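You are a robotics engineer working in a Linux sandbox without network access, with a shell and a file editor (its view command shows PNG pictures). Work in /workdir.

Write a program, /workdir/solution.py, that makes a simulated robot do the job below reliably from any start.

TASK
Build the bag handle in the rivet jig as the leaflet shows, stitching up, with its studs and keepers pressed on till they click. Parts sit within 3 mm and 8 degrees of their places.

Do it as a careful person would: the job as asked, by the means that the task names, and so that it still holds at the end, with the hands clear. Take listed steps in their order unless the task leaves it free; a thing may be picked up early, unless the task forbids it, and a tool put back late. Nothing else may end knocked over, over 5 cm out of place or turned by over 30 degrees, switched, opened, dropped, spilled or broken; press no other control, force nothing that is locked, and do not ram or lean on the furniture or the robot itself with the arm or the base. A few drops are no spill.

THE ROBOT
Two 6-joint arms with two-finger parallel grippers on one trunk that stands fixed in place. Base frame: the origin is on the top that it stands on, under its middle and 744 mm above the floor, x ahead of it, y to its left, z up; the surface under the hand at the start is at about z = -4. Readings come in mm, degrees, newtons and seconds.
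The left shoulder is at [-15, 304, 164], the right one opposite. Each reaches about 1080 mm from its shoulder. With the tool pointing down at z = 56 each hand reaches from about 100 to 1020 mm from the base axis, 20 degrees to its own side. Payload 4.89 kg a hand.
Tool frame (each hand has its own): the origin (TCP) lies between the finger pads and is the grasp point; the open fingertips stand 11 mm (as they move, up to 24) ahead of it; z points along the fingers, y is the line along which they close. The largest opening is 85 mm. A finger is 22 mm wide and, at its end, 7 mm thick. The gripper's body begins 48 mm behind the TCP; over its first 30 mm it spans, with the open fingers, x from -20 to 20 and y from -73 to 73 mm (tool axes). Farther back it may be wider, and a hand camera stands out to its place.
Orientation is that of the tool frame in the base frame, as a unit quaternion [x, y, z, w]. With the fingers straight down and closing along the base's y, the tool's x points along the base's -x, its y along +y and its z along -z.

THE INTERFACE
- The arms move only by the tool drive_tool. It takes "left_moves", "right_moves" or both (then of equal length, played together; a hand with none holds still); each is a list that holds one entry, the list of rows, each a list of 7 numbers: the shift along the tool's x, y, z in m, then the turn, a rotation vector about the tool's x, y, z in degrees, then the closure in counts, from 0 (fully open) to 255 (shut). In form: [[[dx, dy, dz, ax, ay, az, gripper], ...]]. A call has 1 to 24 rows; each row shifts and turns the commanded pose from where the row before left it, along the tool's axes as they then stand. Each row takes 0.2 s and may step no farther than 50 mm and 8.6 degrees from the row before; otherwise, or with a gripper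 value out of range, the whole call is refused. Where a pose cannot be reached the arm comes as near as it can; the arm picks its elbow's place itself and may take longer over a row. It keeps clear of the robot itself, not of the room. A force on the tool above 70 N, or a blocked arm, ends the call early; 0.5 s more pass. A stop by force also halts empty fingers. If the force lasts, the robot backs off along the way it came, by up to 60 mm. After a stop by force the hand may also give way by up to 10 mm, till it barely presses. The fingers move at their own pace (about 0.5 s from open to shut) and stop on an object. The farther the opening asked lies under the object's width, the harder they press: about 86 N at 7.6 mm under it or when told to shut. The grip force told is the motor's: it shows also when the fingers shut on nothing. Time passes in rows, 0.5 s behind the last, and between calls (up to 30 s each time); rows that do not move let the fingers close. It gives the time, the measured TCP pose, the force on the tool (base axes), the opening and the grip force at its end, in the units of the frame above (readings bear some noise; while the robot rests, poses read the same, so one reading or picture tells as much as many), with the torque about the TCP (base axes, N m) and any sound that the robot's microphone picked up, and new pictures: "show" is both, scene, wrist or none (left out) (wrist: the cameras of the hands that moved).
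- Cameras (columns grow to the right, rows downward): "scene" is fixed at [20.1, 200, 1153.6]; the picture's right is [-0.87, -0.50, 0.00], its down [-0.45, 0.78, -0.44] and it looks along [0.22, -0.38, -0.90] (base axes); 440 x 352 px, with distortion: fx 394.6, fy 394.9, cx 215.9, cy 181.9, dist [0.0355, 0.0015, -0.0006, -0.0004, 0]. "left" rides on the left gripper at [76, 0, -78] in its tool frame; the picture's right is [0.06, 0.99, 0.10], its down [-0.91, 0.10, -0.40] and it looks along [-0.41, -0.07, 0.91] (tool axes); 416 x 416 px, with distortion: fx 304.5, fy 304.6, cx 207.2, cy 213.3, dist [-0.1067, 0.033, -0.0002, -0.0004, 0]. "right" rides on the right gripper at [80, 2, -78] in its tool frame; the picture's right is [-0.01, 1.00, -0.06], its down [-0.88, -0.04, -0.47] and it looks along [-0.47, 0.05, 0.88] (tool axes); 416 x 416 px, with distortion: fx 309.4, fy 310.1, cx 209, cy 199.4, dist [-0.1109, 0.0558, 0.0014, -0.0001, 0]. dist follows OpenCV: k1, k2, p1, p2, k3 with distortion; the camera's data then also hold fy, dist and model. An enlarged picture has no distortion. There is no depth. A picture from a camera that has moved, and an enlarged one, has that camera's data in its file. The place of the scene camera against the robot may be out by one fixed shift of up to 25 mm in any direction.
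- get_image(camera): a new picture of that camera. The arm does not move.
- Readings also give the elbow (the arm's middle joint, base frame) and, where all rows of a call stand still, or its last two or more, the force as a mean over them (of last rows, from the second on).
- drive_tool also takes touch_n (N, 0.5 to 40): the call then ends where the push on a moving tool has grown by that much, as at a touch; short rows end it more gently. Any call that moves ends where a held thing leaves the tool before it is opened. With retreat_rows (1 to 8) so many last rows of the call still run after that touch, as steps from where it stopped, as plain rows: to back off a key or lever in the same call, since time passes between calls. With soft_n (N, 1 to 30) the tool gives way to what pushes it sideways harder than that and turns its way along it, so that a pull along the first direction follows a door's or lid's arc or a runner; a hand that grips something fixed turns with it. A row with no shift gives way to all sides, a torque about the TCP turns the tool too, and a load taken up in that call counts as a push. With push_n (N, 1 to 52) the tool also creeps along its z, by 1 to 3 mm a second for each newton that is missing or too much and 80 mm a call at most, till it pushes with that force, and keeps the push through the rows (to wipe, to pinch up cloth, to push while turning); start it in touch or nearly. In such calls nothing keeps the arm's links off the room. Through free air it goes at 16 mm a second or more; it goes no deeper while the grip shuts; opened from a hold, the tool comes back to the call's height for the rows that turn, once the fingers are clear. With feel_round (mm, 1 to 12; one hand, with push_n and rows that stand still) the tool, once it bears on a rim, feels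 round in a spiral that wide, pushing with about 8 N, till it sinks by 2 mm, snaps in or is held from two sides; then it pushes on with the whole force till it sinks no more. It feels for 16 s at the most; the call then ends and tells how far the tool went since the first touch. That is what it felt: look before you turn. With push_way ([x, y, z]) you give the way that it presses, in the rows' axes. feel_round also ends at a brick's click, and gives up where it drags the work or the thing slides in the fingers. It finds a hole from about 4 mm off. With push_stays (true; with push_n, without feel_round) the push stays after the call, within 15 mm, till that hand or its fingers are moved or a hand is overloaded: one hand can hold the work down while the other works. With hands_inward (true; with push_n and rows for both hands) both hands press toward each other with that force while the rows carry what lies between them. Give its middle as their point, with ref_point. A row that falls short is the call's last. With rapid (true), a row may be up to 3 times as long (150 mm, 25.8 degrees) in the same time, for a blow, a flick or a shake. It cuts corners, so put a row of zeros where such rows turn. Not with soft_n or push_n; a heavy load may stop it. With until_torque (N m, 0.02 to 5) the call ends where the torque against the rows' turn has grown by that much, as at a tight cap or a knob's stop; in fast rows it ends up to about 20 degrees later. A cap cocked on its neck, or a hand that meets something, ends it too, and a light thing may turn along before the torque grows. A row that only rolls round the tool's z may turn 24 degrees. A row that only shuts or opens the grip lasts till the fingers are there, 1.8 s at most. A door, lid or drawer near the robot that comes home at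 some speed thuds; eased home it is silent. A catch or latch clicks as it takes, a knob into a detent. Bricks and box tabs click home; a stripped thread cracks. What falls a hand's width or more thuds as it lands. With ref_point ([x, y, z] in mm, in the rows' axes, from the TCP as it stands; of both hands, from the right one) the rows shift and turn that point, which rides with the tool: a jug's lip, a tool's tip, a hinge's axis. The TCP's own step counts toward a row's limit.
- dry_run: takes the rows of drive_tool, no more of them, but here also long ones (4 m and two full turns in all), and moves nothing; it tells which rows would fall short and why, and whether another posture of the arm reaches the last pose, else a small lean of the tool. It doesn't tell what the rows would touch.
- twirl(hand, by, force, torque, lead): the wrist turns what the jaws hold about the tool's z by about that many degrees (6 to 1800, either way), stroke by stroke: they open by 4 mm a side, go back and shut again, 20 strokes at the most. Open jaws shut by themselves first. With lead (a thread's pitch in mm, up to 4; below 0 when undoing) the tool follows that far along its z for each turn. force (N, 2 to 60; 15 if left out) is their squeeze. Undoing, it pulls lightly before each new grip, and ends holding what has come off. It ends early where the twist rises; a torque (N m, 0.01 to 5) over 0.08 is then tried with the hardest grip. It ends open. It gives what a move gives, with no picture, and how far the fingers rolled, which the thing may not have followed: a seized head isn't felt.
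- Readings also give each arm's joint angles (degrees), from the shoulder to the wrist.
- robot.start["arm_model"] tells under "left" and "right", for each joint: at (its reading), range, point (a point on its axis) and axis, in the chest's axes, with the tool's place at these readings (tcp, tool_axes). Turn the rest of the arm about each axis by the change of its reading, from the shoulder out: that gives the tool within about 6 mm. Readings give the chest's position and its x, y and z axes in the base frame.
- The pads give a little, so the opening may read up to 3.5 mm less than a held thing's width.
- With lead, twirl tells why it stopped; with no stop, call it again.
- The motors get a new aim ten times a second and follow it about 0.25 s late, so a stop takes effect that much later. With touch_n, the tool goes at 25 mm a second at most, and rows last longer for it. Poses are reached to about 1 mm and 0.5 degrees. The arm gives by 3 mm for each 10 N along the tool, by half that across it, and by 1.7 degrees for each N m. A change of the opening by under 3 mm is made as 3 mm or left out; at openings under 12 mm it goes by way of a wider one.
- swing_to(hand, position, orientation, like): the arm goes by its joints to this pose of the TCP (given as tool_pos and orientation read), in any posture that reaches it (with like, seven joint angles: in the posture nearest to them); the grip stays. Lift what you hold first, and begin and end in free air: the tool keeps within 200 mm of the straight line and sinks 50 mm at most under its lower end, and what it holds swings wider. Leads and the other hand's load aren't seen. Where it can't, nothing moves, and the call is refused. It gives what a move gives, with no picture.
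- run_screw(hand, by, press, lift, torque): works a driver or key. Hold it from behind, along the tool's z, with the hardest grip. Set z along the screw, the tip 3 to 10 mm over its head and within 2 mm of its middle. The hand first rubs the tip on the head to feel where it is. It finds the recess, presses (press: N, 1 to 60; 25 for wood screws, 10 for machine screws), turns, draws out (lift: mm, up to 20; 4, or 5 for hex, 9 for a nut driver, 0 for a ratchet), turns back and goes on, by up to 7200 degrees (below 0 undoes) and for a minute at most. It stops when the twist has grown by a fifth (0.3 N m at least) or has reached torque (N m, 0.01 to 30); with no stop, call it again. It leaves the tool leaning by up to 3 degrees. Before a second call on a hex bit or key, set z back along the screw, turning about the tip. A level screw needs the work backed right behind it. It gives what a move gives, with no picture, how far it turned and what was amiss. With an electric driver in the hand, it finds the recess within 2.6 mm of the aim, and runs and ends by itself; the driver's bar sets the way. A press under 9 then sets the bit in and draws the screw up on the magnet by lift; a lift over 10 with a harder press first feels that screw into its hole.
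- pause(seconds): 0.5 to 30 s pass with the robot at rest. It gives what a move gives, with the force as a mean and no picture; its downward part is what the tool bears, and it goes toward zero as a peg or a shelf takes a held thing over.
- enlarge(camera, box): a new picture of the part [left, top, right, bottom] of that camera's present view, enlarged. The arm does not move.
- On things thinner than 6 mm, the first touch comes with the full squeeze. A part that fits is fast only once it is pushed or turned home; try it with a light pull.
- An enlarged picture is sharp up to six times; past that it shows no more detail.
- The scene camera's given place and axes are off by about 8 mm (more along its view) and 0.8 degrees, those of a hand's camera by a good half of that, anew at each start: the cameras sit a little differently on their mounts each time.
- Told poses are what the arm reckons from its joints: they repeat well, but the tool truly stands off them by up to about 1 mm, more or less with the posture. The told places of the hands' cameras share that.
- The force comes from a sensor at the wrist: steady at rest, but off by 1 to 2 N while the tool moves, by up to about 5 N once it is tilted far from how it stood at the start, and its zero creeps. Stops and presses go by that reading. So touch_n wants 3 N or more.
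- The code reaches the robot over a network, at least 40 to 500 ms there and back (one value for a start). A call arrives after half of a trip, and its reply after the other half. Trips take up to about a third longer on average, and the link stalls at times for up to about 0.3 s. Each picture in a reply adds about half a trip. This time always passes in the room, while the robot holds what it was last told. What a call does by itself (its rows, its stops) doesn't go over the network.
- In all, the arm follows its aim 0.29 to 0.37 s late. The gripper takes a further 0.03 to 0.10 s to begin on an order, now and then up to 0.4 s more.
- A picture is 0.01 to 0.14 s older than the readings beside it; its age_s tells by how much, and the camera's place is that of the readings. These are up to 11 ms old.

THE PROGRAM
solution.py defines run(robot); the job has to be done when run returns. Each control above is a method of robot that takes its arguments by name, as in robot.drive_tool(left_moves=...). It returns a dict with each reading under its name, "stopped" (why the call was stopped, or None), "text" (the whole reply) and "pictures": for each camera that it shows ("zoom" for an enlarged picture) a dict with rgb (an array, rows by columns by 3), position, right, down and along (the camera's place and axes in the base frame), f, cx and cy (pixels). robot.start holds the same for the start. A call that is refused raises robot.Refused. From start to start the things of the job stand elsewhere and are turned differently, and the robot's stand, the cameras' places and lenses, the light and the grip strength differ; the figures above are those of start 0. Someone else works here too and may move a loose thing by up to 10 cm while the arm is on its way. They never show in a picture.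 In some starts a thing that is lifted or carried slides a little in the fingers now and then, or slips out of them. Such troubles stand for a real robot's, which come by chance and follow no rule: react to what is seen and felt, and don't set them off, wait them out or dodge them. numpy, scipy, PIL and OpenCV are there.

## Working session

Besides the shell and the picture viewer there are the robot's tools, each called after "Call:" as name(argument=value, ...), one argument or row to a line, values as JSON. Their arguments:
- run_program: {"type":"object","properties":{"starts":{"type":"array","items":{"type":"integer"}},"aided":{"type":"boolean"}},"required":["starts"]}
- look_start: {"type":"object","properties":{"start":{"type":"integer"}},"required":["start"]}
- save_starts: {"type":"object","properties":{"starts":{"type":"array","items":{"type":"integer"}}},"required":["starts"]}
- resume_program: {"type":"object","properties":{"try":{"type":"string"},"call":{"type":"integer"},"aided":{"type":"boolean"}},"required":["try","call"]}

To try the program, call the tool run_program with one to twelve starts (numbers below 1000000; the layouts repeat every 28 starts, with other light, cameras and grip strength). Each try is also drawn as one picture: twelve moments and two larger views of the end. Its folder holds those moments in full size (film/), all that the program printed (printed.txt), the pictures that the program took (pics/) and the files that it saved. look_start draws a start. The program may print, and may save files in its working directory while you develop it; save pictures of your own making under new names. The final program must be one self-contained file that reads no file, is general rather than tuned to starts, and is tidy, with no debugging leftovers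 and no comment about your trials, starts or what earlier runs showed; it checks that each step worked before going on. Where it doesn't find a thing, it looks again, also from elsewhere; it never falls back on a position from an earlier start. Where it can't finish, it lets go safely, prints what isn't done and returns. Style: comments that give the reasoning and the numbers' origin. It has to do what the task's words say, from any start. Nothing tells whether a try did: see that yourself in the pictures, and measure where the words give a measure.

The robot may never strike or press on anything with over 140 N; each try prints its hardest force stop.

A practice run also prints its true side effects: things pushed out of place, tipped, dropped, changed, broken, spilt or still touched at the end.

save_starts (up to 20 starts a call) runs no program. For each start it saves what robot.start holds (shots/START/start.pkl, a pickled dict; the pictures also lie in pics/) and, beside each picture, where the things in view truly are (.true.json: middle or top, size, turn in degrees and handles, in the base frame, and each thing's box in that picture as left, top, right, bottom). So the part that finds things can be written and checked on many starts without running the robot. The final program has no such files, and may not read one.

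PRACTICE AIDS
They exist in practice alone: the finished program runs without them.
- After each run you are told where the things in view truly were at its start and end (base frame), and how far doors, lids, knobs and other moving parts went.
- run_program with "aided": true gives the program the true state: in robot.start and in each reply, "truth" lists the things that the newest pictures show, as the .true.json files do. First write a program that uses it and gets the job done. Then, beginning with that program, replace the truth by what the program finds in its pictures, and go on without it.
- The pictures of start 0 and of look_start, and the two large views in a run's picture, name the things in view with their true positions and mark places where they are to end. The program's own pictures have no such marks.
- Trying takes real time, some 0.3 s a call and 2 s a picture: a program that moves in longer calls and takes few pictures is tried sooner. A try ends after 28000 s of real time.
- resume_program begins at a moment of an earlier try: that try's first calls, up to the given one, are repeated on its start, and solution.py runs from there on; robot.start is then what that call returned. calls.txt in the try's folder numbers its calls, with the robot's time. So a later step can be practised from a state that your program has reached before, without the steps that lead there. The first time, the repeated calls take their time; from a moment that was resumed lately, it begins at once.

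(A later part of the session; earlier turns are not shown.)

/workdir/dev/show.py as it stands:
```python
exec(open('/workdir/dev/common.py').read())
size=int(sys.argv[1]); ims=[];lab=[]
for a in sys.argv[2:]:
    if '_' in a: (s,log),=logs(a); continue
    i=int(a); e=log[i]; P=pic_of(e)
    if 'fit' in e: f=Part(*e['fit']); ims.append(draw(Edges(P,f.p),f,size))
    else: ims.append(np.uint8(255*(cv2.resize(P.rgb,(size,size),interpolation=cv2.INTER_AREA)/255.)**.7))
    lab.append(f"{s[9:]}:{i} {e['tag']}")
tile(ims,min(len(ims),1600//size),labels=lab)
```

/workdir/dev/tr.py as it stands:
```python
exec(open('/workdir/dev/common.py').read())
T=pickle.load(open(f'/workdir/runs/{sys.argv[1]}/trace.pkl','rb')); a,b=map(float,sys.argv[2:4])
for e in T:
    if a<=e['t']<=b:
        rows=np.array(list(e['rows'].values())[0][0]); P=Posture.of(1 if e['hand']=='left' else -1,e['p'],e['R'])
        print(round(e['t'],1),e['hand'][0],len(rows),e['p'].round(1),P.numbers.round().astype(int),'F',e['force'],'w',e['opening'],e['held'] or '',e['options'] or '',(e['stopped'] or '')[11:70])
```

```bash
cd /workdir && python3 dev/show.py 390 021_start3 90 91 92 94; python3 dev/tr.py 021_start10 325 346 | cut -c1-120; grep -B4 -A1 "out of reach" runs/021_start13/notes.txt | cut -c1-260; python3 dev/tr.py 021_start13 495 515 | cut -c1-120; grep -c "no way" runs/021*/notes.txt | tr '\n' ' '
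```

```text
326.3 r 3 [354.8 232.   95.4] [-55 703 337   0  90   0] F [-0.4  0.3 -0.6] w 5.4 post  
330.2 r 7 [282.5 117.   81. ] [-54 570 323  -1  90   1] F [-0.3  0.3 -0.3] w 5.4 post  
333.5 r 7 [282.2 116.9  53. ] [-54 570 295  -1  90   1] F [-0.5  0.  -0.2] w 5.4 post {'touch_n': 8} 
335.9 r 6 [281.8 117.   47.9] [-54 571 290  -1  90   1] F [-0.5 -0.4  0. ] w 5.4 post {'touch_n': 5} row 6 (right hand):
342.5 r 1 [282.4 115.3  45.8] [-54 565 288   0  89   0] F [-0.7  0.9  0.4] w 5.4 post {'push_n': 8, 'feel_round': 2} row
344.0 r 1 [282.5 115.3  45.7] [-54 565 288  -1  89   0] F [-0.4  0.  -0.3] w 12.9   
345.9 r 4 [283.  115.6  69.4] [-54 565 311   0  89   0] F [-0.3  0.  -0.3] w 12.9   
  no way left [  79.05 -287.28   80.15] dry run
  no way right [  63.9  -278.31   74.93] dry run
hover post 0.45 [  76.56 -322.58   -1.92] left 0 5.8 -7 (100, 24) t 507.5
inspect 56 post [  77.35 -324.14   -2.01] [ 0.79 -1.56 -0.1 ] yaw -0.0 slant 0.0 trust 0.85 0.85
   >> 511.0 left hand out of reach, approached as far as the arm can: row 8 (row 8: the arm would meet the robot's body; short by 4.0 mm and 0.0 degrees)
  grip [ 0.    0.88 -0.02] w -5.47 31.5 [-0.3  0.4 -0.5] [ 4.01  0.04 37.2 ]
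--
hover stud 0.99 [ 226.68 -433.97   -1.92] left 0 15 0 (300, 8) t 851.5
inspect 91 stud [ 227.62 -434.53   -1.43] [ 0.94 -0.56  0.49] yaw 133.56 slant 0.09 trust 0.59 0.72
hover stud 0.72 [ 227.62 -434.53   -1.43] left 0 15 0 (180, 0) t 854.3
inspect 92 stud [ 226.94 -434.13   -1.5 ] [-0.68  0.4  -0.07] yaw -0.0 slant 0.09 trust 0.79 0.79
   >> 859.7 left hand out of reach, approached as far as the arm can: row 4 (row 4: the arm would meet the robot's body; short by 5.0 mm and 0.0 degrees)
  grip [0.22 0.04 4.47] w -0.04 18.2 [ 0.3  0.2 -0.4] [-0.31  0.27 28.8 ]
498.8 r 22 [  43.3 -181.3  616.6] [-60 198 859   0  90   0] F [0.3 1.1 0. ] w 85.1   
504.9 l 24 [ 238.3 -205.7  117.9] [-60 551 345  19  84 -15] F [ 0.2  0.4 -1.2] w 34.4   
507.5 l 8 [  79.  -288.5   80.9] [-75 597 302  23  82 -18] F [ 0.3  0.2 -2.2] w 34.4   
511.0 l 9 [  78.8 -304.9   54.8] [-75 613 276  23  82 -17] F [ 0.2  0.4 -0.7] w 17.8  {'touch_n': 8} 
513.0 l 5 [  78.  -312.7   33.7] [-76 621 255  23  83 -17] F [-0.4  0.6 -0.4] w 17.8  {'touch_n': 6} 
514.5 l 1 [  78.1 -312.7   33.6] [-76 621 255  23  83 -17] F [-0.3  0.4 -0.5] w 0.0   
runs/021_start10/notes.txt:20 runs/021_start11/notes.txt:9 runs/021_start12/notes.txt:0 runs/021_start13/notes.txt:22 runs/021_start16/notes.txt:2 runs/021_start2/notes.txt:0 runs/021_start26/notes.txt:14 runs/021_start27/notes.txt:216 runs/021_start3/notes.txt:0 runs/021_start5/notes.txt:0 runs/021_start6/notes.txt:452 runs/021_start7/notes.txt:0 
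```

View /workdir/out/a.png

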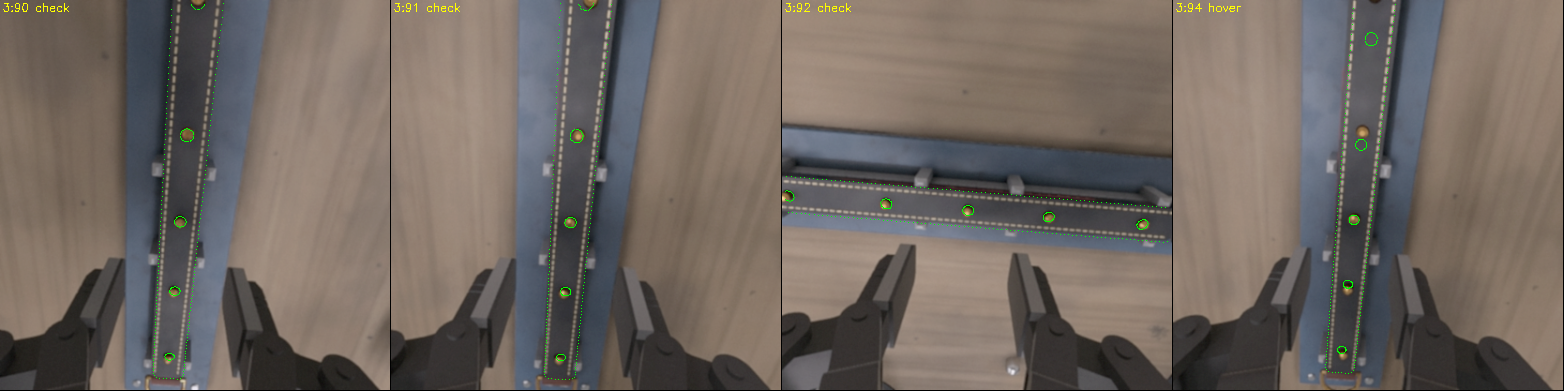

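```bash
cd /workdir && ls -la src dev && wc -l src/*.py && cat src/10_head.py src/15_debug.py src/2*.py
```

```text
dev:
total 148
drwxr-xr-x  2 agent agent 4096 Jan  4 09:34 .
drwxr-xr-x 11 agent agent 4096 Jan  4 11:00 ..
-rw-r--r--  1 agent agent  972 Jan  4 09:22 cmd.py
-rw-r--r--  1 agent agent 2137 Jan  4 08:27 common.py
-rw-r--r--  1 agent agent  701 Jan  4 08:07 dims.py
-rw-r--r--  1 agent agent 1502 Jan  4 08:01 dryan.py
-rw-r--r--  1 agent agent  316 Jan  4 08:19 ed.py
-rw-r--r--  1 agent agent  329 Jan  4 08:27 h0.py
-rw-r--r--  1 agent agent  935 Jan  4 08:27 h1.py
-rw-r--r--  1 agent agent 2445 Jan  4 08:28 h2.py
-rw-r--r--  1 agent agent 1119 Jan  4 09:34 in1.py
-rw-r--r--  1 agent agent  588 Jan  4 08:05 leaf0.py
-rw-r--r--  1 agent agent  884 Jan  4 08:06 leaf1.py
-rw-r--r--  1 agent agent 2638 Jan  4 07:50 lib0.py
-rw-r--r--  1 agent agent 1097 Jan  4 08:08 main_cal.py
-rw-r--r--  1 agent agent 1613 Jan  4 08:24 main_hover.py
-rw-r--r--  1 agent agent 2259 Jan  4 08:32 main_x1.py
-rw-r--r--  1 agent agent 1094 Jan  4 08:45 main_x2.py
-rw-r--r--  1 agent agent 2279 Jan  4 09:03 main_x3.py
-rw-r--r--  1 agent agent  778 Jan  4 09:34 main_y.py
-rw-r--r--  1 agent agent 1213 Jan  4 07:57 map.py
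-rwxr-xr-x  1 agent agent  153 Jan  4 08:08 mk.sh
-rw-r--r--  1 agent agent  978 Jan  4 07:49 mont.py
-rw-r--r--  1 agent agent 2025 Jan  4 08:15 reach.py
-rw-r--r--  1 agent agent  454 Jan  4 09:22 show.py
-rw-r--r--  1 agent agent 1374 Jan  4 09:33 st1.py
-rw-r--r--  1 agent agent 1037 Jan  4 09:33 st2.py
-rw-r--r--  1 agent agent  442 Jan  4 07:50 stats.py
-rw-r--r--  1 agent agent  407 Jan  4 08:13 sv0.py
-rw-r--r--  1 agent agent 1203 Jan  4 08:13 sv1.py
-rw-r--r--  1 agent agent 2256 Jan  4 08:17 sv2.py
-rw-r--r--  1 agent agent 1083 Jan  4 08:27 t1.py
-rw-r--r--  1 agent agent  215 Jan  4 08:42 t2.py
-rw-r--r--  1 agent agent  565 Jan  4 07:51 tile.py
-rw-r--r--  1 agent agent  483 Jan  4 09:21 tr.py
-rw-r--r--  1 agent agent  653 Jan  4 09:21 walls.py
-rw-r--r--  1 agent agent  774 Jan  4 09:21 walls2.py

src:
total 132
drwxr-xr-x  2 agent agent  4096 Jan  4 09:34 .
drwxr-xr-x 11 agent agent  4096 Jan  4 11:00 ..
-rw-r--r--  1 agent agent  1787 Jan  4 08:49 10_head.py
-rw-r--r--  1 agent agent  1600 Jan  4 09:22 15_debug.py
-rw-r--r--  1 agent agent  4113 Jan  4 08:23 20_kin.py
-rw-r--r--  1 agent agent  5804 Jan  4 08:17 30_pic.py
-rw-r--r--  1 agent agent  4643 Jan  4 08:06 40_leaflet.py
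-rw-r--r--  1 agent agent  7400 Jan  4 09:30 42_jig.py
-rw-r--r--  1 agent agent  5560 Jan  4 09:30 44_parts.py
-rw-r--r--  1 agent agent  6096 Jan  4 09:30 46_spot.py
-rw-r--r--  1 agent agent  6743 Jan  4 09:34 48_fit.py
-rw-r--r--  1 agent agent 14154 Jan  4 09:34 50_hand.py
-rw-r--r--  1 agent agent  9399 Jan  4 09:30 60_cell.py
-rw-r--r--  1 agent agent  8134 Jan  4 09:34 70_find.py
-rw-r--r--  1 agent agent 12876 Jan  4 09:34 80_take.py
-rw-r--r--  1 agent agent  7863 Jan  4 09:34 90_build.py
   65 src/10_head.py
   28 src/15_debug.py
   85 src/20_kin.py
  116 src/30_pic.py
   86 src/40_leaflet.py
  144 src/42_jig.py
  110 src/44_parts.py
  103 src/46_spot.py
  121 src/48_fit.py
  276 src/50_hand.py
  163 src/60_cell.py
  152 src/70_find.py
  241 src/80_take.py
  168 src/90_build.py
 1858 total
import collections
import functools
import itertools
import math

import cv2
import numpy as np
from scipy import linalg, ndimage, optimize
from scipy.spatial import ConvexHull
from scipy.spatial.distance import cdist
from scipy.spatial.transform import Rotation

UP = np.array([0.0, 0.0, 1.0])
Blob = collections.namedtuple("Blob", "middle length width yaw area whole")


class Failed(Exception):
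    """A step that could not be done; the text says which."""


class Mishap(Exception):
    """Something that went wrong with one part, so that its step has to begin again."""


def turn(axis, degrees):
    return cv2.Rodrigues(np.eye(3)["xyz".index(axis)] * math.radians(degrees))[0]


def aim(yaw, tilt=0.0):
    """Tool orientation: fingers down, camera facing `yaw`, fingers swung forward by `tilt`."""
    return turn("z", yaw) @ turn("y", -tilt) @ np.diag([-1.0, 1.0, -1.0])


def heading(degrees):
    return np.array([math.cos(math.radians(degrees)), math.sin(math.radians(degrees)), 0.0])


def bearing(vector):
    return math.degrees(math.atan2(vector[1], vector[0]))


def wrap(degrees, period=360.0):
    return (degrees + period / 2) % period - period / 2


def at_height(point, z):
    return np.array([point[0], point[1], z], float)


def apart(a, b):
    """Distance seen from above."""
    return float(np.hypot(a[0] - b[0], a[1] - b[1]))


def angle_between(a, b):
    return np.degrees(Rotation.from_matrix(a.T @ b).magnitude())


def descend(cost, start, steps):
    """Downhill simplex from `start`, its first strides being `steps`."""
    simplex = np.vstack([start, start + np.diag(steps)])
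    return optimize.minimize(cost, start, method="Nelder-Mead", options=dict(
        initial_simplex=simplex, xatol=0.01 * min(np.abs(steps)), fatol=np.inf, maxfev=500))


import pickle, time
np.set_printoptions(precision=2, suppress=True, linewidth=200)
LOG = []
RINGS = []
QUIET = False
NOTES = []
def note(*a):
    line = ' '.join(str(round(float(x), 2) if isinstance(x, (float, np.floating)) else x) for x in a)
    NOTES.append(line)
    if not QUIET: print(line)


def keep(tag, picture, **more):
    right, down, along = picture.told_axes.T
    data = dict(rgb=picture.rgb, position=picture.told_place, right=right, down=down, along=along, f=picture.focal[0], fy=picture.focal[1], cx=picture.middle[0] + .5, cy=picture.middle[1] + .5, dist=picture.dist)
    hand = picture.hand
    LOG.append(dict(tag=tag, hand=hand.name, data=data, p=picture.tool_p, R=picture.tool_R, opening=picture.opening, error=hand.camera_error.copy(), jig=None if hand.jig is None else hand.jig.numbers, other=(hand.other.p, hand.other.R), t=hand.reply["t"], **more))
    return picture


TRACE = []
def odd(hand, rows, options):
    TRACE.append(dict(t=hand.reply["t"], hand=hand.name, rows=rows, options=options, p=hand.p, R=hand.R, force=hand.force, opening=hand.opening, stopped=hand.reply["stopped"], held=hand.held and hand.held.name, grip=hand.reply[hand.name + "_grip_force"]))
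    lines = [l for l in hand.reply["text"].split("\n") if not l.startswith(("t:", "left_", "right_", "chest ", "left joints", "right joints", "head pan", "stops so far", "hardest press"))]
    lines = [l.replace("the force on the tool changed by as much as was asked", "touch").split("; the commanded")[0] for l in lines]
    if lines: note("   >>", round(hand.reply["t"], 1), " | ".join(lines)[:260])


# ---------------------------------------------------------------------------------------------
# Kinematics and clearance
# ---------------------------------------------------------------------------------------------
# Link lengths as robot.start["arm_model"] gives them. The right arm mirrors the left one in y.
ARM_FOOT = np.array([60.0, 420.0, 0.0])
SHOULDER_Z, UPPER_ARM, FOREARM = 164.0, 425.0, 392.0
SHOULDER_SIDE, FOREARM_SIDE, WRIST_SIDE = 138.0, 7.0, 134.0
WRIST_LINK, TOOL_LENGTH = 100.0, 242.0


@functools.lru_cache
def shares(counts):
    return linalg.block_diag(*(np.linspace((1, 0), (0, 1), count) for count in counts))


def rods(*specs):
    """Rods (one end, other end, radius, count) as rows of balls, each (x, y, z, radius)."""
    ends = np.array([(*end, spec[2]) for spec in specs for end in spec[:2]], float)
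    return shares(tuple(spec[3] for spec in specs)) @ ends


def gap(balls, others):
    return (cdist(balls[:, :3], others[:, :3]) - balls[:, 3:] - others[:, 3]).min()


def flat_gap(balls, others):
    """The gap as seen from above."""
    return gap(balls * (1, 1, 0, 1), others * (1, 1, 0, 1))


# The camera mast between the arms: foot, bracket and pole, measured in hand-camera pictures.
MAST = rods(((0, 0, 20), (0, 0, 50), 45, 2), ((40, 0, 100), (-80, 0, 100), 25, 5),
            ((-10, 0, 100), (-150, 0, 850), 22, 25))


class Posture:
    """An arm's elbow-up posture: swing, reach and height of its wrist, and the wrist's angles.

    Paths are straight lines in these six numbers, so they never wind a joint past its end.
    """

    def __init__(self, sign, numbers):
        self.numbers = np.asarray(numbers, float)
        swing, reach, height, pitch, bend, roll = map(float, numbers)
        out, side = heading(swing), heading(swing - 90)
        wrist = ARM_FOOT + reach * out + WRIST_SIDE * side + height * UP
        axes = aim(swing, pitch) @ turn("x", 90 - bend)
        link = -axes[:, 0]
        mirror = np.array([1.0, sign, 1.0, 1.0])
        self.R = axes @ turn("z", -roll) * np.outer(mirror[:3], mirror[:3])
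        self.p = wrist * mirror[:3] + TOOL_LENGTH * self.R[:, 2]

        hub, knuckle = ARM_FOOT + SHOULDER_Z * UP, wrist - WRIST_LINK * link
        ahead, above = (knuckle - hub) @ out, knuckle[2] - SHOULDER_Z
        span = math.hypot(ahead, above)
        # 8 mm short of the stretched arm, and some degrees inside the joints' ranges.
        self.valid = (150 < span < UPPER_ARM + FOREARM - 8 and ahead > 20 and reach > 80
                      and abs(swing) < 165 and abs(roll) < 167 and 25 < bend < 155)
        lean = math.atan2(ahead, above) - math.acos(
            min((UPPER_ARM ** 2 + span ** 2 - FOREARM ** 2) / (2 * UPPER_ARM * span), 1.0))
        elbow = hub + UPPER_ARM * (out * math.sin(lean) + UP * math.cos(lean))
        cuff = knuckle - (WRIST_SIDE - FOREARM_SIDE) * side
        self.inner = mirror * rods(
            (ARM_FOOT, ARM_FOOT + 20 * UP, 75, 2), (hub - 100 * UP, hub + 20 * UP, 60, 5),
            (hub + 38 * side, hub + 158 * side, 60, 5),
            (hub + SHOULDER_SIDE * side, elbow + SHOULDER_SIDE * side, 50, 14))
        self.middle = mirror * rods((elbow + 27 * side, elbow + 147 * side, 55, 4),
                                    (elbow + FOREARM_SIDE * side, cuff, 38, 12))
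        self.outer = mirror * rods((cuff - 20 * side, knuckle, 40, 5),
                                   (knuckle - 10 * link, wrist + 10 * link, 40, 4))

    @classmethod
    def of(cls, sign, p, R):
        mirror = np.array([1.0, sign, 1.0])
        wrist = (p - TOOL_LENGTH * R[:, 2]) * mirror - ARM_FOOT
        x, z = R[:, 0] * mirror, R[:, 2] * mirror
        reach = np.sqrt(max(wrist[:2] @ wrist[:2] - WRIST_SIDE ** 2, 0))
        swing = bearing(wrist) + bearing((reach, WRIST_SIDE))
        out, side = heading(swing), heading(swing - 90)
        pitch = np.arctan2(z @ out, -z[2])
        link = out * np.cos(pitch) + UP * np.sin(pitch)
        roll = np.arctan2(x @ np.cross(z, link), -x @ link)
        return cls(sign, [swing, reach, wrist[2], *np.degrees([pitch, np.arccos(z @ side), roll])])
```

```bash
cd /workdir && cat dev/mk.sh dev/main_y.py dev/ed.py dev/common.py dev/show.py dev/tr.py
```

```text
#!/bin/bash
# mk.sh main.py : build solution.py from the parts plus a main
cd /workdir; cat src/*.py $1 > solution.py; python3 -m py_compile solution.py
def run(robot):
    global QUIET
    QUIET = True
    place, builder = Workplace(robot), None
    try:
        order = place.read_leaflet()
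        rough = place.find_jig()
        for hand in place.hands:
            place.calibrate(hand, rough)
            rough = hand.jig
        builder = Builder(place, order)
        builder.build()
        print("built", round(place.left.reply["t"]))
    except (Failed, robot.Refused) as reason:
        print("FAILED", reason, builder and [s.name for s in builder.to_do()])
    finally:
        try:
            for hand in place.hands:
                hand.park()
        finally:
            pickle.dump(LOG, open('log.pkl', 'wb')); pickle.dump(TRACE, open('trace.pkl', 'wb')); open('notes.txt', 'w').write('\n'.join(NOTES) + '\n')
def sub(f,a,b):
    f='/workdir/src/'+f; s=open(f).read(); assert s.count(a)==1,(f,a,s.count(a)); open(f,'w').write(s.replace(a,b))
def cut(f,a,b,new):
    f='/workdir/src/'+f; s=open(f).read(); assert s.count(a)==1,(f,a,s.count(a)); i=s.index(a); j=s.index(b,i) if b else len(s); open(f,'w').write(s[:i]+new+s[j:])
import pickle,glob,re,json,os,sys,time
for f in sorted(glob.glob('/workdir/src/*.py')): exec(compile(open(f).read(),f,'exec'))
np.set_printoptions(precision=2,suppress=True,linewidth=200)
class FakeHand:
    def __init__(s,e): s.p,s.R,s.opening=e['p'],e['R'],e['opening']; s.camera_error=np.array(e.get('error',np.zeros(6))); s.name=e['hand']; s.sign=1 if s.name=='left' else -1
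def pic_of(e): return Picture(FakeHand(e),e['data'])
def surveys(pat='runs/009_*'):
    for f in sorted(glob.glob('/workdir/'+pat+'/**/survey.pkl',recursive=True)):
        log,truth=pickle.load(open(f,'rb')); yield int(re.search(r'start(\d+)',f)[1]),log,truth
def tile(ims,cols,out='/workdir/out/a.png',labels=None):
    ims=[np.ascontiguousarray(np.uint8(np.clip(i if i.ndim==3 else np.dstack([i]*3),0,255))[:,:,::-1]) for i in ims]
    h=max(i.shape[0] for i in ims); w=max(i.shape[1] for i in ims)
    ims=[cv2.copyMakeBorder(i,0,h-i.shape[0]+1,0,w-i.shape[1]+1,cv2.BORDER_CONSTANT) for i in ims]
    if labels:
        for i,l in zip(ims,labels): cv2.putText(i,str(l),(2,11),0,0.38,(0,255,255),1)
    while len(ims)%cols: ims.append(ims[0]*0)
    cv2.imwrite(out,np.vstack([np.hstack(ims[i:i+cols]) for i in range(0,len(ims),cols)]))
_T={}
def truth_of(s):
    if not _T:
        def add(k,t):
            L=_T.setdefault(k%28,[])
            if not any(o['name']==t['name'] and apart(o['centre'],t['centre'])<4 for o in L): L.append(t)
        for k in os.listdir('/workdir/shots'):
            for t in json.load(open(f'/workdir/shots/{k}/pics/000_scene.true.json'))['things']: add(int(k),t)
        for k,log,tr in surveys('runs/*'):
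            for t in tr: add(k,t)
    return _T[s%28]
def logs(pat):
    for f in sorted(glob.glob('/workdir/runs/'+pat+'/log.pkl')): yield f.split('/')[-2],pickle.load(open(f,'rb'))
def draw(E,part,size=300,col=(0,255,0)):
    P=E.picture; k=size/416; im=cv2.resize(P.rgb,(size,size),interpolation=cv2.INTER_AREA if k<1 else cv2.INTER_CUBIC)
    im=np.uint8(255*(im/255.)**0.7)
    pts,n=E.outline(part)
    for u,v in np.int32(np.round((P.project(part.at(pts))+.5)*k-.5)).clip(0,size-1): im[v,u]=col
    return im
exec(open('/workdir/dev/common.py').read())
size=int(sys.argv[1]); ims=[];lab=[]
for a in sys.argv[2:]:
    if '_' in a: (s,log),=logs(a); continue
    i=int(a); e=log[i]; P=pic_of(e)
    if 'fit' in e: f=Part(*e['fit']); ims.append(draw(Edges(P,f.p),f,size))
    else: ims.append(np.uint8(255*(cv2.resize(P.rgb,(size,size),interpolation=cv2.INTER_AREA)/255.)**.7))
    lab.append(f"{s[9:]}:{i} {e['tag']}")
tile(ims,min(len(ims),1600//size),labels=lab)
exec(open('/workdir/dev/common.py').read())
T=pickle.load(open(f'/workdir/runs/{sys.argv[1]}/trace.pkl','rb')); a,b=map(float,sys.argv[2:4])
for e in T:
    if a<=e['t']<=b:
        rows=np.array(list(e['rows'].values())[0][0]); P=Posture.of(1 if e['hand']=='left' else -1,e['p'],e['R'])
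        print(round(e['t'],1),e['hand'][0],len(rows),e['p'].round(1),P.numbers.round().astype(int),'F',e['force'],'w',e['opening'],e['held'] or '',e['options'] or '',(e['stopped'] or '')[11:70])
```

```bash
cd /workdir && cat src/30_pic.py src/40_leaflet.py src/42_jig.py src/44_parts.py
```

```text
# ---------------------------------------------------------------------------------------------
# Pictures
# ---------------------------------------------------------------------------------------------
def fingertip(opening):
    """How far the fingertips stand ahead of the TCP: they swing on 57 mm links, 11 to 24 mm."""
    return 23.9 - 57.0 + np.sqrt(57.0 ** 2 - (opening / 2 - 6.3) ** 2)


def corners(*ranges):
    return np.array(list(itertools.product(*ranges)), float)


class Picture:
    """A hand camera's picture. Its pose follows the hand's present camera calibration."""

    def __init__(self, hand, data):
        self.hand, self.rgb = hand, data["rgb"]
        self.told_place = np.array(data["position"], float)
        self.told_axes = np.c_[data["right"], data["down"], data["along"]]
        self.focal = np.array([data["f"], data.get("fy", data["f"])])
        self.middle = np.array([data["cx"], data["cy"]]) - 0.5  # told from the picture's corner
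        self.dist = np.array(data.get("dist", np.zeros(5)), float)
        self.tool_p, self.tool_R, self.opening = hand.p, hand.R, hand.opening

    def pose(self, error=None):
        """The camera's place and axes, given its mounting error (shift in mm, turn in degrees)."""
        error = self.hand.camera_error if error is None else error
        return (self.told_place + self.told_axes @ error[:3],
                self.told_axes @ cv2.Rodrigues(np.radians(error[3:]))[0])

    def project(self, points, error=None):
        place, axes = self.pose(error)
        seen = (np.asarray(points) - place) @ axes
        flat = seen[..., :2] / np.maximum(seen[..., 2:], 1.0)
        x, y = flat[..., 0], flat[..., 1]
        k1, k2, p1, p2, _ = self.dist
        r2 = np.minimum(x * x + y * y, 2.0)  # the lens model only holds inside the picture
        radial = 1 + k1 * r2 + k2 * r2 * r2
        bent = np.stack([x * radial + 2 * p1 * x * y + p2 * (r2 + 2 * x * x),
                         y * radial + 2 * p2 * x * y + p1 * (r2 + 2 * y * y)], -1)
        return bent * self.focal + self.middle

    def rays(self, pixels):
        bent = (np.reshape(pixels, (-1, 1, 2)) - self.middle) / self.focal
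        flat = cv2.undistortPoints(bent, np.eye(3), self.dist)[:, 0]
        return np.c_[flat, np.ones(len(flat))] @ self.pose()[1].T

    def on_level(self, pixels, z):
        """Where the pixels' rays meet the level z."""
        place, rays = self.pose()[0], self.rays(pixels)
        return place + rays * (z - place[2]) / np.minimum(rays[:, 2:], -0.05)

    def sample(self, image, pixels):
        pixels = np.asarray(pixels, np.float32)
        return cv2.remap(image, pixels[..., 0], pixels[..., 1], cv2.INTER_LINEAR,
                         borderMode=cv2.BORDER_REPLICATE)

    def shows(self, points, rim=3):
        pixels = self.project(points)
        return ((pixels > rim) & (pixels < np.array(self.rgb.shape[1::-1]) - 1 - rim)).all(-1)

    def cover(self, bodies):
        """Mask of the pixels that convex bodies, each given by its corners, take up."""
        mask = np.zeros(self.rgb.shape[:2], np.uint8)
        for body in bodies:
            outline = cv2.convexHull(np.int32(np.round(self.project(body).clip(-9e3, 9e3) * 16)))
            cv2.fillConvexPoly(mask, outline, 1, shift=4)
        return mask > 0

    def fingers(self, spare=3.0):
        """Mask of the hand's own fingers and body, `spare` mm larger all round."""
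        inner, tip = self.opening / 2 - spare, fingertip(self.opening)
        bodies = [corners((-30, 24 + spare), (-75, 75), (-60, spare - 48))]
        for side in (-1, 1):
            pad = corners((-11 - spare, 11 + spare), (inner, inner + 8 + 2 * spare), [tip + spare])
            root = corners((-11 - spare, 11 + spare), (inner, inner + 17 + 2 * spare), [tip - 38])
            links = np.vstack([corners((-20, 20 + spare), (inner + 2, inner + 34), [tip - 38]),
                               corners((-20, 20 + spare), (6, 76), [-58])])
            bodies += [np.vstack([pad, root]) * (1, side, 1), links * (1, side, 1)]
        return self.cover([body @ self.tool_R.T + self.tool_p for body in bodies])


def colours(rgb, blur=0.8):
    """Log brightness, warmth (red over blue) and redness (red over green) of each pixel.

    Shade, grain and colour casts only add constants here, so the wood looks plain in the ratios.
    """
    red, green, blue = np.moveaxis(np.log(cv2.GaussianBlur(np.float32(rgb), (0, 0), blur) + 4), 2, 0)
    return np.dstack([(red + green + blue) / 3, red - blue, red - green])


class TopView:
    """A picture laid out on a level, rows along the bearing `yaw` and columns to its left."""

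    def __init__(self, picture, middle, half, grain, yaw=0.0):
        self.picture, self.grain = picture, grain
        self.axes = np.array([heading(yaw), heading(yaw + 90)])
        reach = np.round(np.broadcast_to(half, 2) / grain).astype(int)
        self.origin = np.asarray(middle, float) - reach * grain @ self.axes
        self.points = self.place(np.moveaxis(np.indices(2 * reach + 1), 0, 2))
        self.pixels = picture.project(self.points)
        # Blur first where a cell spans several pixels, or the grain of the picture would stay.
        spacing = np.linalg.norm(self.pixels[tuple(reach)] - self.pixels[tuple(reach + 1)]) / 1.4
        self.colours = self.lay(colours(picture.rgb, float(np.clip(spacing / 2, 0.6, 3))))
        self.seen = picture.shows(self.points) & (self.lay(np.float32(picture.fingers())) == 0)

    def place(self, cell):
        return self.origin + np.asarray(cell) * self.grain @ self.axes

    def distance(self, point):
        return np.hypot(self.points[..., 0] - point[0], self.points[..., 1] - point[1])

    def lay(self, image):
        return self.picture.sample(image, self.pixels)


# ---------------------------------------------------------------------------------------------
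# The leaflet
# ---------------------------------------------------------------------------------------------
# Places on the sheet are in sheet widths, to the right of and up from the middle of its lower
# edge. Its nine drawings of the jig, each 0.25 long: middle, fall to the right, darkness.
DRAWINGS = [((-0.319, 0.544), 0.076, 1.0), ((0, 0.521), 0.08, 0.5), ((0.319, 0.511), 0.076, 0.5),
            ((-0.319, 0.295), 0.074, 0.5), ((0, 0.298), 0.076, 0.5), ((0.319, 0.305), 0.076, 0.5),
            ((-0.319, 0.096), 0.076, 0.5), ((0, 0.118), 0.076, 1.0), ((0.319, 0.108), 0.0, 1.0)]
# The long strip that hovers over the jig in step 3 and in step 5, from end to end.
STRIP_IN_STEP = {3: ((0.235, 0.585), (0.405, 0.533)), 5: ((-0.085, 0.373), (0.085, 0.322))}
SHEET_HEIGHT, STAND_DEPTH = 0.73, 0.46
SHEET_LEAN = 60.0  # degrees from the table


def on_sheet(sheet, table, places):
    """Base-frame points of places on a sheet (x, y of its foot, bearing of its back, width)."""
    x, y, yaw, width = (np.asarray(sheet, float)[..., i, None] for i in range(4))
    right, up = np.transpose(places)
    back = up * np.cos(np.radians(SHEET_LEAN))
    cos, sin = np.cos(np.radians(yaw)), np.sin(np.radians(yaw))
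    return np.stack([x + width * (back * cos + right * sin), y + width * (back * sin - right * cos),
                     table + width * up * np.sin(np.radians(SHEET_LEAN))], -1)


def darkness(picture, reach):
    """0 on the brightest surface within `reach` pixels, 1 where the picture is black."""
    grey = cv2.GaussianBlur(picture.rgb.astype(np.float32).mean(2), (0, 0), 0.8)
    return 1 - grey / (ndimage.grey_closing(grey, size=reach) + 1)


def match_sheet(picture, table, guesses):
    """The sheet, near the best of the guesses, whose drawings fit the picture, and how well."""
    places, expected = [], []
    for middle, fall, dark in DRAWINGS:
        left, right = np.add(middle, (-0.125, fall / 2)), np.add(middle, (0.125, -fall / 2))
        for point in np.linspace(left, right, 4):
            places += [point, point - (0.01, 0.04)]
            expected += [dark, 0]
        places += [left - (0.035, 0), right + (0.035, 0)]
        expected += [0, 0]
    expected = np.array(expected)
    span = np.ptp(picture.project(on_sheet(np.mean(guesses, 0), table, places))[:, 0])
    ink = cv2.GaussianBlur(darkness(picture, int(span / 9)), (0, 0), span / 90)
    hidden = np.float32(picture.fingers())

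    def correlation(sheets):
        points = on_sheet(np.atleast_2d(sheets), table, places)
        pixels = picture.project(points)
        seen = picture.shows(points) & (picture.sample(hidden, pixels) == 0)
        count = seen.sum(1, keepdims=True) + 1e-6
        a, b = ((v - (v * seen).sum(1, keepdims=True) / count) * seen
                for v in (picture.sample(ink, pixels), expected))
        return ((a * b).sum(1) / np.sqrt((a * a).sum(1) * (b * b).sum(1) + 0.5)
                * np.minimum(1, count[:, 0] / (0.6 * len(places))))

    starts = guesses[np.argsort(-correlation(guesses))[:4]]
    fits = [descend(lambda s: -correlation(s)[0], start, (6, 6, 2, 10)) for start in starts]
    best = min(fits, key=lambda fit: fit.fun)
    return best.x, -best.fun


def read_order(picture, sheet, table):
    """The long strips from the bottom up, or None if steps 3 and 5 do not tell them apart."""
    span = np.ptp(picture.project(on_sheet(sheet, table, [(-0.5, 0.3), (0.5, 0.3)]))[:, 0])
    ink, hidden = darkness(picture, int(span / 9)), np.float32(picture.fingers())
    shade = {}
    for step, ends in STRIP_IN_STEP.items():
        # The drawn strip is thin: try lines a little above and below and keep the darkest.
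        lines = np.array([on_sheet(sheet, table, np.linspace(*ends, 15) + (0, rise))
                          for rise in np.linspace(-0.012, 0.012, 13)])
        pixels = picture.project(lines)
        if not picture.shows(lines).all() or picture.sample(hidden, pixels).any():
            return None
        shade[step] = np.median(picture.sample(ink, pixels), axis=1).max()
    note("shade", shade)
    if abs(shade[3] - shade[5]) < 0.15:  # printed black reads about 0.75, beige about 0.35
        return None
    return ("black", "beige") if shade[3] > shade[5] else ("beige", "black")


def leaflet_corners(sheet, table):
    """The corners of the wedge that the sheet and its stand fill."""
    face = on_sheet(sheet, table, list(itertools.product((-0.5, 0.5), (0, SHEET_HEIGHT))))
    return np.vstack([face, face[::2] + heading(sheet[2]) * sheet[3] * STAND_DEPTH])


# ---------------------------------------------------------------------------------------------
# The jig, and calibrating a hand camera on it
# ---------------------------------------------------------------------------------------------
# Sizes of the kit, measured in calibrated close-ups. The whole kit comes a few percent larger or
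# smaller; that one factor ("scale") is read off the spacing of the pockets.
PLATE = (396.0, 81.0)
PLATE_TOP, BAR_TOP = 6.0, 21.0  # above the table
POCKETS = np.array([-120.0, -55.0, 0.0, 55.0, 120.0])  # along the bar, from right to left
POCKET_RADIUS, POCKET_DEPTH = 7.0, 2.0
RIM_DEPTH = 0.8  # the rim that a pocket shows lies this far under the top that the fingers feel
GUIDES = corners((-132, -32, 32, 132), (-16, 16))  # pins, 8 by 6 mm, that flank the strips
SCREWS = corners((-186, 186), (-29, 29))


class Jig:
    """The jig as one hand sees it: middle pocket (on top of the bar), bearing of the bar, scale."""

    def __init__(self, numbers):
        self.numbers = np.array(numbers, float)
        self.middle, self.yaw, self.scale = self.numbers[:3], numbers[3], numbers[4]
        self.table = self.middle[2] - BAR_TOP * self.scale

    def at(self, points):
        """Base-frame places of points given along, across and above the bar."""
        return self.middle + self.scale * np.asarray(points) @ turn("z", self.yaw).T

    def pockets(self):
        return self.at(corners(POCKETS, [0], [-RIM_DEPTH]))

    def covers(self, points, spare=0.0):
        offset = (points - self.middle) @ turn("z", self.yaw)[:, :2] / self.scale
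        return (np.abs(offset) < np.array(PLATE) / 2 + spare).all(-1)

    def fittings(self):
        """Boxes round the bar, the guides and the screws, with 2 mm to spare."""
        boxes = [corners((-172, 172), (-14, 14), (-15, 0))]
        boxes += [corners((x - 6, x + 6), (y - 5, y + 5), (-15, 12)) for x, y in GUIDES]
        boxes += [corners((x - 7, x + 7), (y - 7, y + 7), [-14]) for x, y in SCREWS]
        return [self.at(box) for box in boxes]

    def guides(self):
        return rods(*((*self.at([(x, y, -11), (x, y, 8)]), 4, 4) for x, y in GUIDES))

    def balls(self):
        """Balls along the rim of the plate, the edges of the bar and the guides."""
        x, y = np.array(PLATE) / 2 - 3
        rim = self.at([(x, y, -18), (x, -y, -18), (-x, -y, -18), (-x, y, -18), (x, y, -18)])
        bar = [self.at([(-163, side, -7), (163, side, -7)]) for side in (-5, 5)]
        return np.vstack([rods(*((a, b, 3, 70) for a, b in zip(rim, rim[1:])),
                               *((a, b, 7, 50) for a, b in bar)), self.guides()])


def rectangles(view, mask, least_area):
    """For each blob of the mask: middle, length, width, bearing, area, and if it is seen whole."""
    labels, _ = ndimage.label(mask)
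    unseen = ndimage.binary_dilation(~view.seen, iterations=2, border_value=1)
    found = []
    for number, window in enumerate(ndimage.find_objects(labels), 1):
        cells = np.argwhere(labels[window] == number) + [w.start for w in window]
        if len(cells) * view.grain ** 2 >= least_area:
            middle, sides, angle = cv2.minAreaRect(np.int32(cells))
            yaw = bearing(view.axes[0]) + angle + (90 if sides[1] > sides[0] else 0)
            found.append(Blob(view.place(middle), (max(sides) + 1) * view.grain,
                              (min(sides) + 1) * view.grain, yaw, len(cells) * view.grain ** 2,
                              not unseen[tuple(cells.T)].any()))
    return found


def find_plate(view):
    """The blob of the jig's blue plate, whole or in part, or None."""
    warmth = view.colours[..., 1]
    blue, wood = np.percentile(warmth[view.seen], (1, 60))
    # Grey things (bar, floor, walls) lie about half way from wood to blue.
    mask = (warmth < wood - max(0.68 * (wood - blue), 0.4)) & view.seen
    mask = ndimage.binary_closing(mask, iterations=3) | mask
    blobs = [blob for blob in rectangles(view, mask, 4000) if 0.8 < blob.width / PLATE[1] < 1.25]
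    return max(blobs, key=lambda blob: blob.area, default=None)


def find_ring(picture, middle, radius, reach, signed=True):
    """The middle of a round rim within `reach` of where it is expected, or None.

    A pocket is shaded inside all round (`signed`); a hole may show anything that lies under it.
    """
    grain = radius / 30
    view = TopView(picture, middle, reach + 1.4 * radius, grain)
    layers = cv2.GaussianBlur(view.colours, (0, 0), 1.2)[..., :1 if signed else 3]
    angles = np.linspace(0, 2 * np.pi, 48, endpoint=False)
    spokes = np.c_[np.cos(angles), np.sin(angles)]

    def steps(centres, radii):
        """Outward change of colour along each spoke, between the given radii."""
        cells = centres[:, None, None] + spokes[:, None] * radii[:, None]
        flat = cells.reshape(len(centres), -1, 2)[..., ::-1]
        change = np.diff(picture.sample(layers, flat).reshape(*cells.shape[:3], -1), axis=2)
        seen = picture.sample(np.float32(view.seen), flat).reshape(cells.shape[:3]).min(2) > 0.99
        return (change[..., 0] if signed else np.linalg.norm(change, axis=3)) * seen[..., None]

    offsets = np.arange(-reach, reach, 2.5 * grain) / grain
    centres = np.array(list(itertools.product(offsets, offsets))) + len(layers) // 2
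    coarse = steps(centres, np.array([25.0, 28.5, 32.0, 35.5])).max(2)
    centre, size = centres[np.sqrt(coarse.clip(0, 0.3)).mean(1).argmax()], 30.0
    for band in (6, 3):
        radii = size + np.arange(-band, band + 0.1, 0.25)
        edge = ndimage.gaussian_filter1d(steps(centre[None], radii)[0], 2, axis=1)
        found = radii[edge.argmax(1)] + 0.125
        usable = edge.max(1) > 0
        if usable.sum() < 30:
            return None
        fit = optimize.least_squares(lambda c: (spokes @ c[:2] + c[2] - found)[usable],
                                     (0, 0, size), loss="cauchy", f_scale=0.5)
        centre, size = centre + fit.x[:2], fit.x[2]
    if (np.abs(fit.fun) < 1.2).sum() < 30 or not 25 < size < 35:
        return None
    RINGS.append(size * grain)
    return view.place(centre)


def find_pockets(picture, jig, reach):
    """Sightings (picture, pocket, pixel) of the pockets that the picture shows."""
    rims = [(index, find_ring(picture, middle, POCKET_RADIUS * jig.scale, reach))
            for index, middle in enumerate(jig.pockets()) if picture.shows(middle, 10)]
    return [(picture, index, picture.project(rim)) for index, rim in rims if rim is not None]


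def adjust(sightings, rough):
    """The camera's mounting error and the jig that explain the sightings, and their misses (mm)."""
    # What is known beforehand: the mount to 5 mm and 0.5 degrees, the jig to about 10 mm.
    prior = np.r_[np.zeros(6), rough.numbers]
    doubt = np.array([5, 5, 5, 0.5, 0.5, 0.5, 15, 15, 6, 3, 0.04])

    def misses(x):
        pockets = Jig(x[6:]).pockets()
        return np.array([(picture.project(pockets[index], x[:6]) - pixel) / picture.focal
                         * np.linalg.norm(pockets[index] - picture.told_place)
                         for picture, index, pixel in sightings])

    def weighed(x):
        return np.r_[misses(x).ravel() / 0.2, (x - prior) / doubt]  # a sighting is good to 0.2 mm

    x = optimize.least_squares(weighed, prior, x_scale=doubt, loss="soft_l1").x
    return x[:6], Jig(x[6:]), np.linalg.norm(misses(x), axis=1)


# ---------------------------------------------------------------------------------------------
# The parts
# ---------------------------------------------------------------------------------------------
def lathe(*profile):
    """Corners of a round body, from (radius, height) pairs."""
    return np.array([radius * heading(angle) + z * UP
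                     for radius, z in profile for angle in range(0, 360, 10)])


def leather(start, end, holes, grips):
    """A piece of the 25 mm wide leather, whose ends are rounded."""
    slab = np.vstack([lathe((5, 0), (5, LEATHER))[::3] + centre
                      for centre in corners((start + 5, end - 5), (-7.5, 7.5), [0])])
    rims = [(lathe((HOLE_RADIUS, LEATHER)) + (x, 0, 0), 1) for x in holes]
    return Kind([slab], rims, {0: [Grip(25, ALONG, x, -2, abs(x) / 3) for x in grips]}, len(holes))


def metal(width, yaws, x=0, z=0, bother=0, shown=0):
    """A grip, and the same with either edge of the pads, for where there is little room."""
    return [Grip(width, yaws, x, z, bother + 20 * (aside != shown), aside) for aside in (shown, 7, -7)]


def toppled(width, yaws, righting, moving, length, middle):
    """Grips for a fallen part: at x = `righting` to right it, and others that merely move it."""
    return [Grip(width, yaws, righting, tilt=RIGHTING[0]), Grip(width, ALONG, moving, bother=70),
            *metal(length, ACROSS, middle, bother=90)]


# A part's frame has its origin under its middle (a tab's: under its hole) and x along the handle.
# Each way in which it can lie is a turn about its y axis, in degrees; 0 is upright.
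# A grip meets this width with the hand turned by one of `yaws` and leaning by `tilt`. It puts the
# fingertips at (x, z) over the ground, with the part `shown` mm toward the camera in the pads.
Grip = collections.namedtuple("Grip", "width yaws x z bother shown tilt", defaults=(0,) * 5)
# A kind's convex pieces, the rims that show from above (1) or below (-1), and its grips by lie.
Kind = collections.namedtuple("Kind", "bodies rims lies holes round", defaults=(0, False))
LEATHER, HOLE_RADIUS = 3.5, 3.7
ALONG, ACROSS, ANY_YAW = (0, 180), (90, 270), range(0, 360, 20)
RIGHTING = (-52, 36)  # the hand can lean this far before its plug or its camera nears the table
LONG_STRIP = leather(-145, 145, POCKETS, (0, 75, -75, 100, -100))  # clear of the rest's rails
DOME = [(7.5 * x, 6.2 + 6.3 * y) for x, y, _ in map(heading, range(0, 90, 12))]
KINDS = {
    "post": Kind([lathe((6.4, 0), (6.5, 2.2)), lathe((2.9, 2.2), (2.9, 16.9), (1.5, 19))],
                 [(lathe((1.5, 19))[::2], 1)],
                 {0: metal(5.8, ANY_YAW, z=10, shown=4), 104: toppled(5.8, [0], 12, 17, 19.5, 10)},
                 round=True),
    "stud": Kind([lathe((7.5, 0), *DOME)], [(lathe((3.4, 0)), -1)],
                 {0: metal(15, ANY_YAW, z=0.3), 90: toppled(15, [0], 4, 4, 12.5, 6),
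                  180: toppled(15, ANY_YAW, 1, 0, 15, 0)}, round=True),
    "keeper": Kind([np.vstack([corners((-5.6, 5.6), (-15.6, 15.6), (9, 11.2)),
                               corners((-5, 5), (-15, 15), [11.8])]),
                    corners((-5.6, 5.6), (-15.6, -13), (0, 9)),
                    corners((-5.6, 5.6), (13, 15.6), (0, 9))], [],
                   {0: metal(31.2, ALONG, z=3) + metal(11.2, ACROSS, z=6.5, bother=45),
                    90: toppled(31.2, [0], 7, 6, 11.8, 6),
                    180: toppled(31.2, ALONG, 2, 0, 11.2, 0)}),
    "tab": leather(-22, 36, [0], [-8]),  # the fingers have to pass the jig's outer guides
    "core": leather(-90, 90, POCKETS[1:4], (0, 75, -75)),
    "beige": LONG_STRIP,
    "black": LONG_STRIP,
}


class Part:
    """A part at a pose, with the trust (0 to 1) that it is really there."""

    def __init__(self, name, p, R, scale, trust=1.0):
        self.name, self.p, self.R, self.scale, self.trust = name, p, R, scale, trust
        self.kind, self.yaw = KINDS[name], bearing(R[:, 1]) - 90
        self.slant = math.degrees(math.acos(np.clip(R[2, 2], -1, 1)))
        self.lie = min(self.kind.lies, key=lambda lie: abs(lie - self.slant))

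    def at(self, points):
        return self.p + self.scale * np.asarray(points) @ self.R.T

    def moved(self, p, R=np.eye(3)):
        """The same part in the frame in which its present frame has the pose (p, R)."""
        return Part(self.name, p + R @ self.p, R @ self.R, self.scale, self.trust)

    def seen_from(self, p, R):
        return self.moved(-p @ R, R.T)

    def bounds(self):
        points = np.vstack(self.kind.bodies)
        return points.min(0), points.max(0)

    def middle(self):
        return self.at(np.mean(self.bounds(), 0))

    def foot(self):
        return self.at(np.vstack(self.kind.bodies))[:, 2].min()

    def turned(self, R):
        """The part with another orientation, its middle staying where it is."""
        turned = Part(self.name, self.p, R, self.scale, self.trust)
        return turned.moved(self.middle() - turned.middle())

    def box(self, spare=0.0):
        low, high = self.bounds()
        return self.at(corners(*zip(low - (spare, spare, 0), high + (spare, spare, 0))))

    def balls(self):
        """Balls that fill it, in rows along its length."""
        low, high = self.bounds()
        radius = max(min(high - low) / 2, 5)
        spans = [np.linspace(-half, half, math.ceil(half / 7.5) + 1)
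                 for half in ((high - low) / 2 - radius).clip(0)]
        centres = self.at((low + high) / 2 + corners(*spans))
        return np.c_[centres, np.full(len(centres), radius * self.scale)]
```

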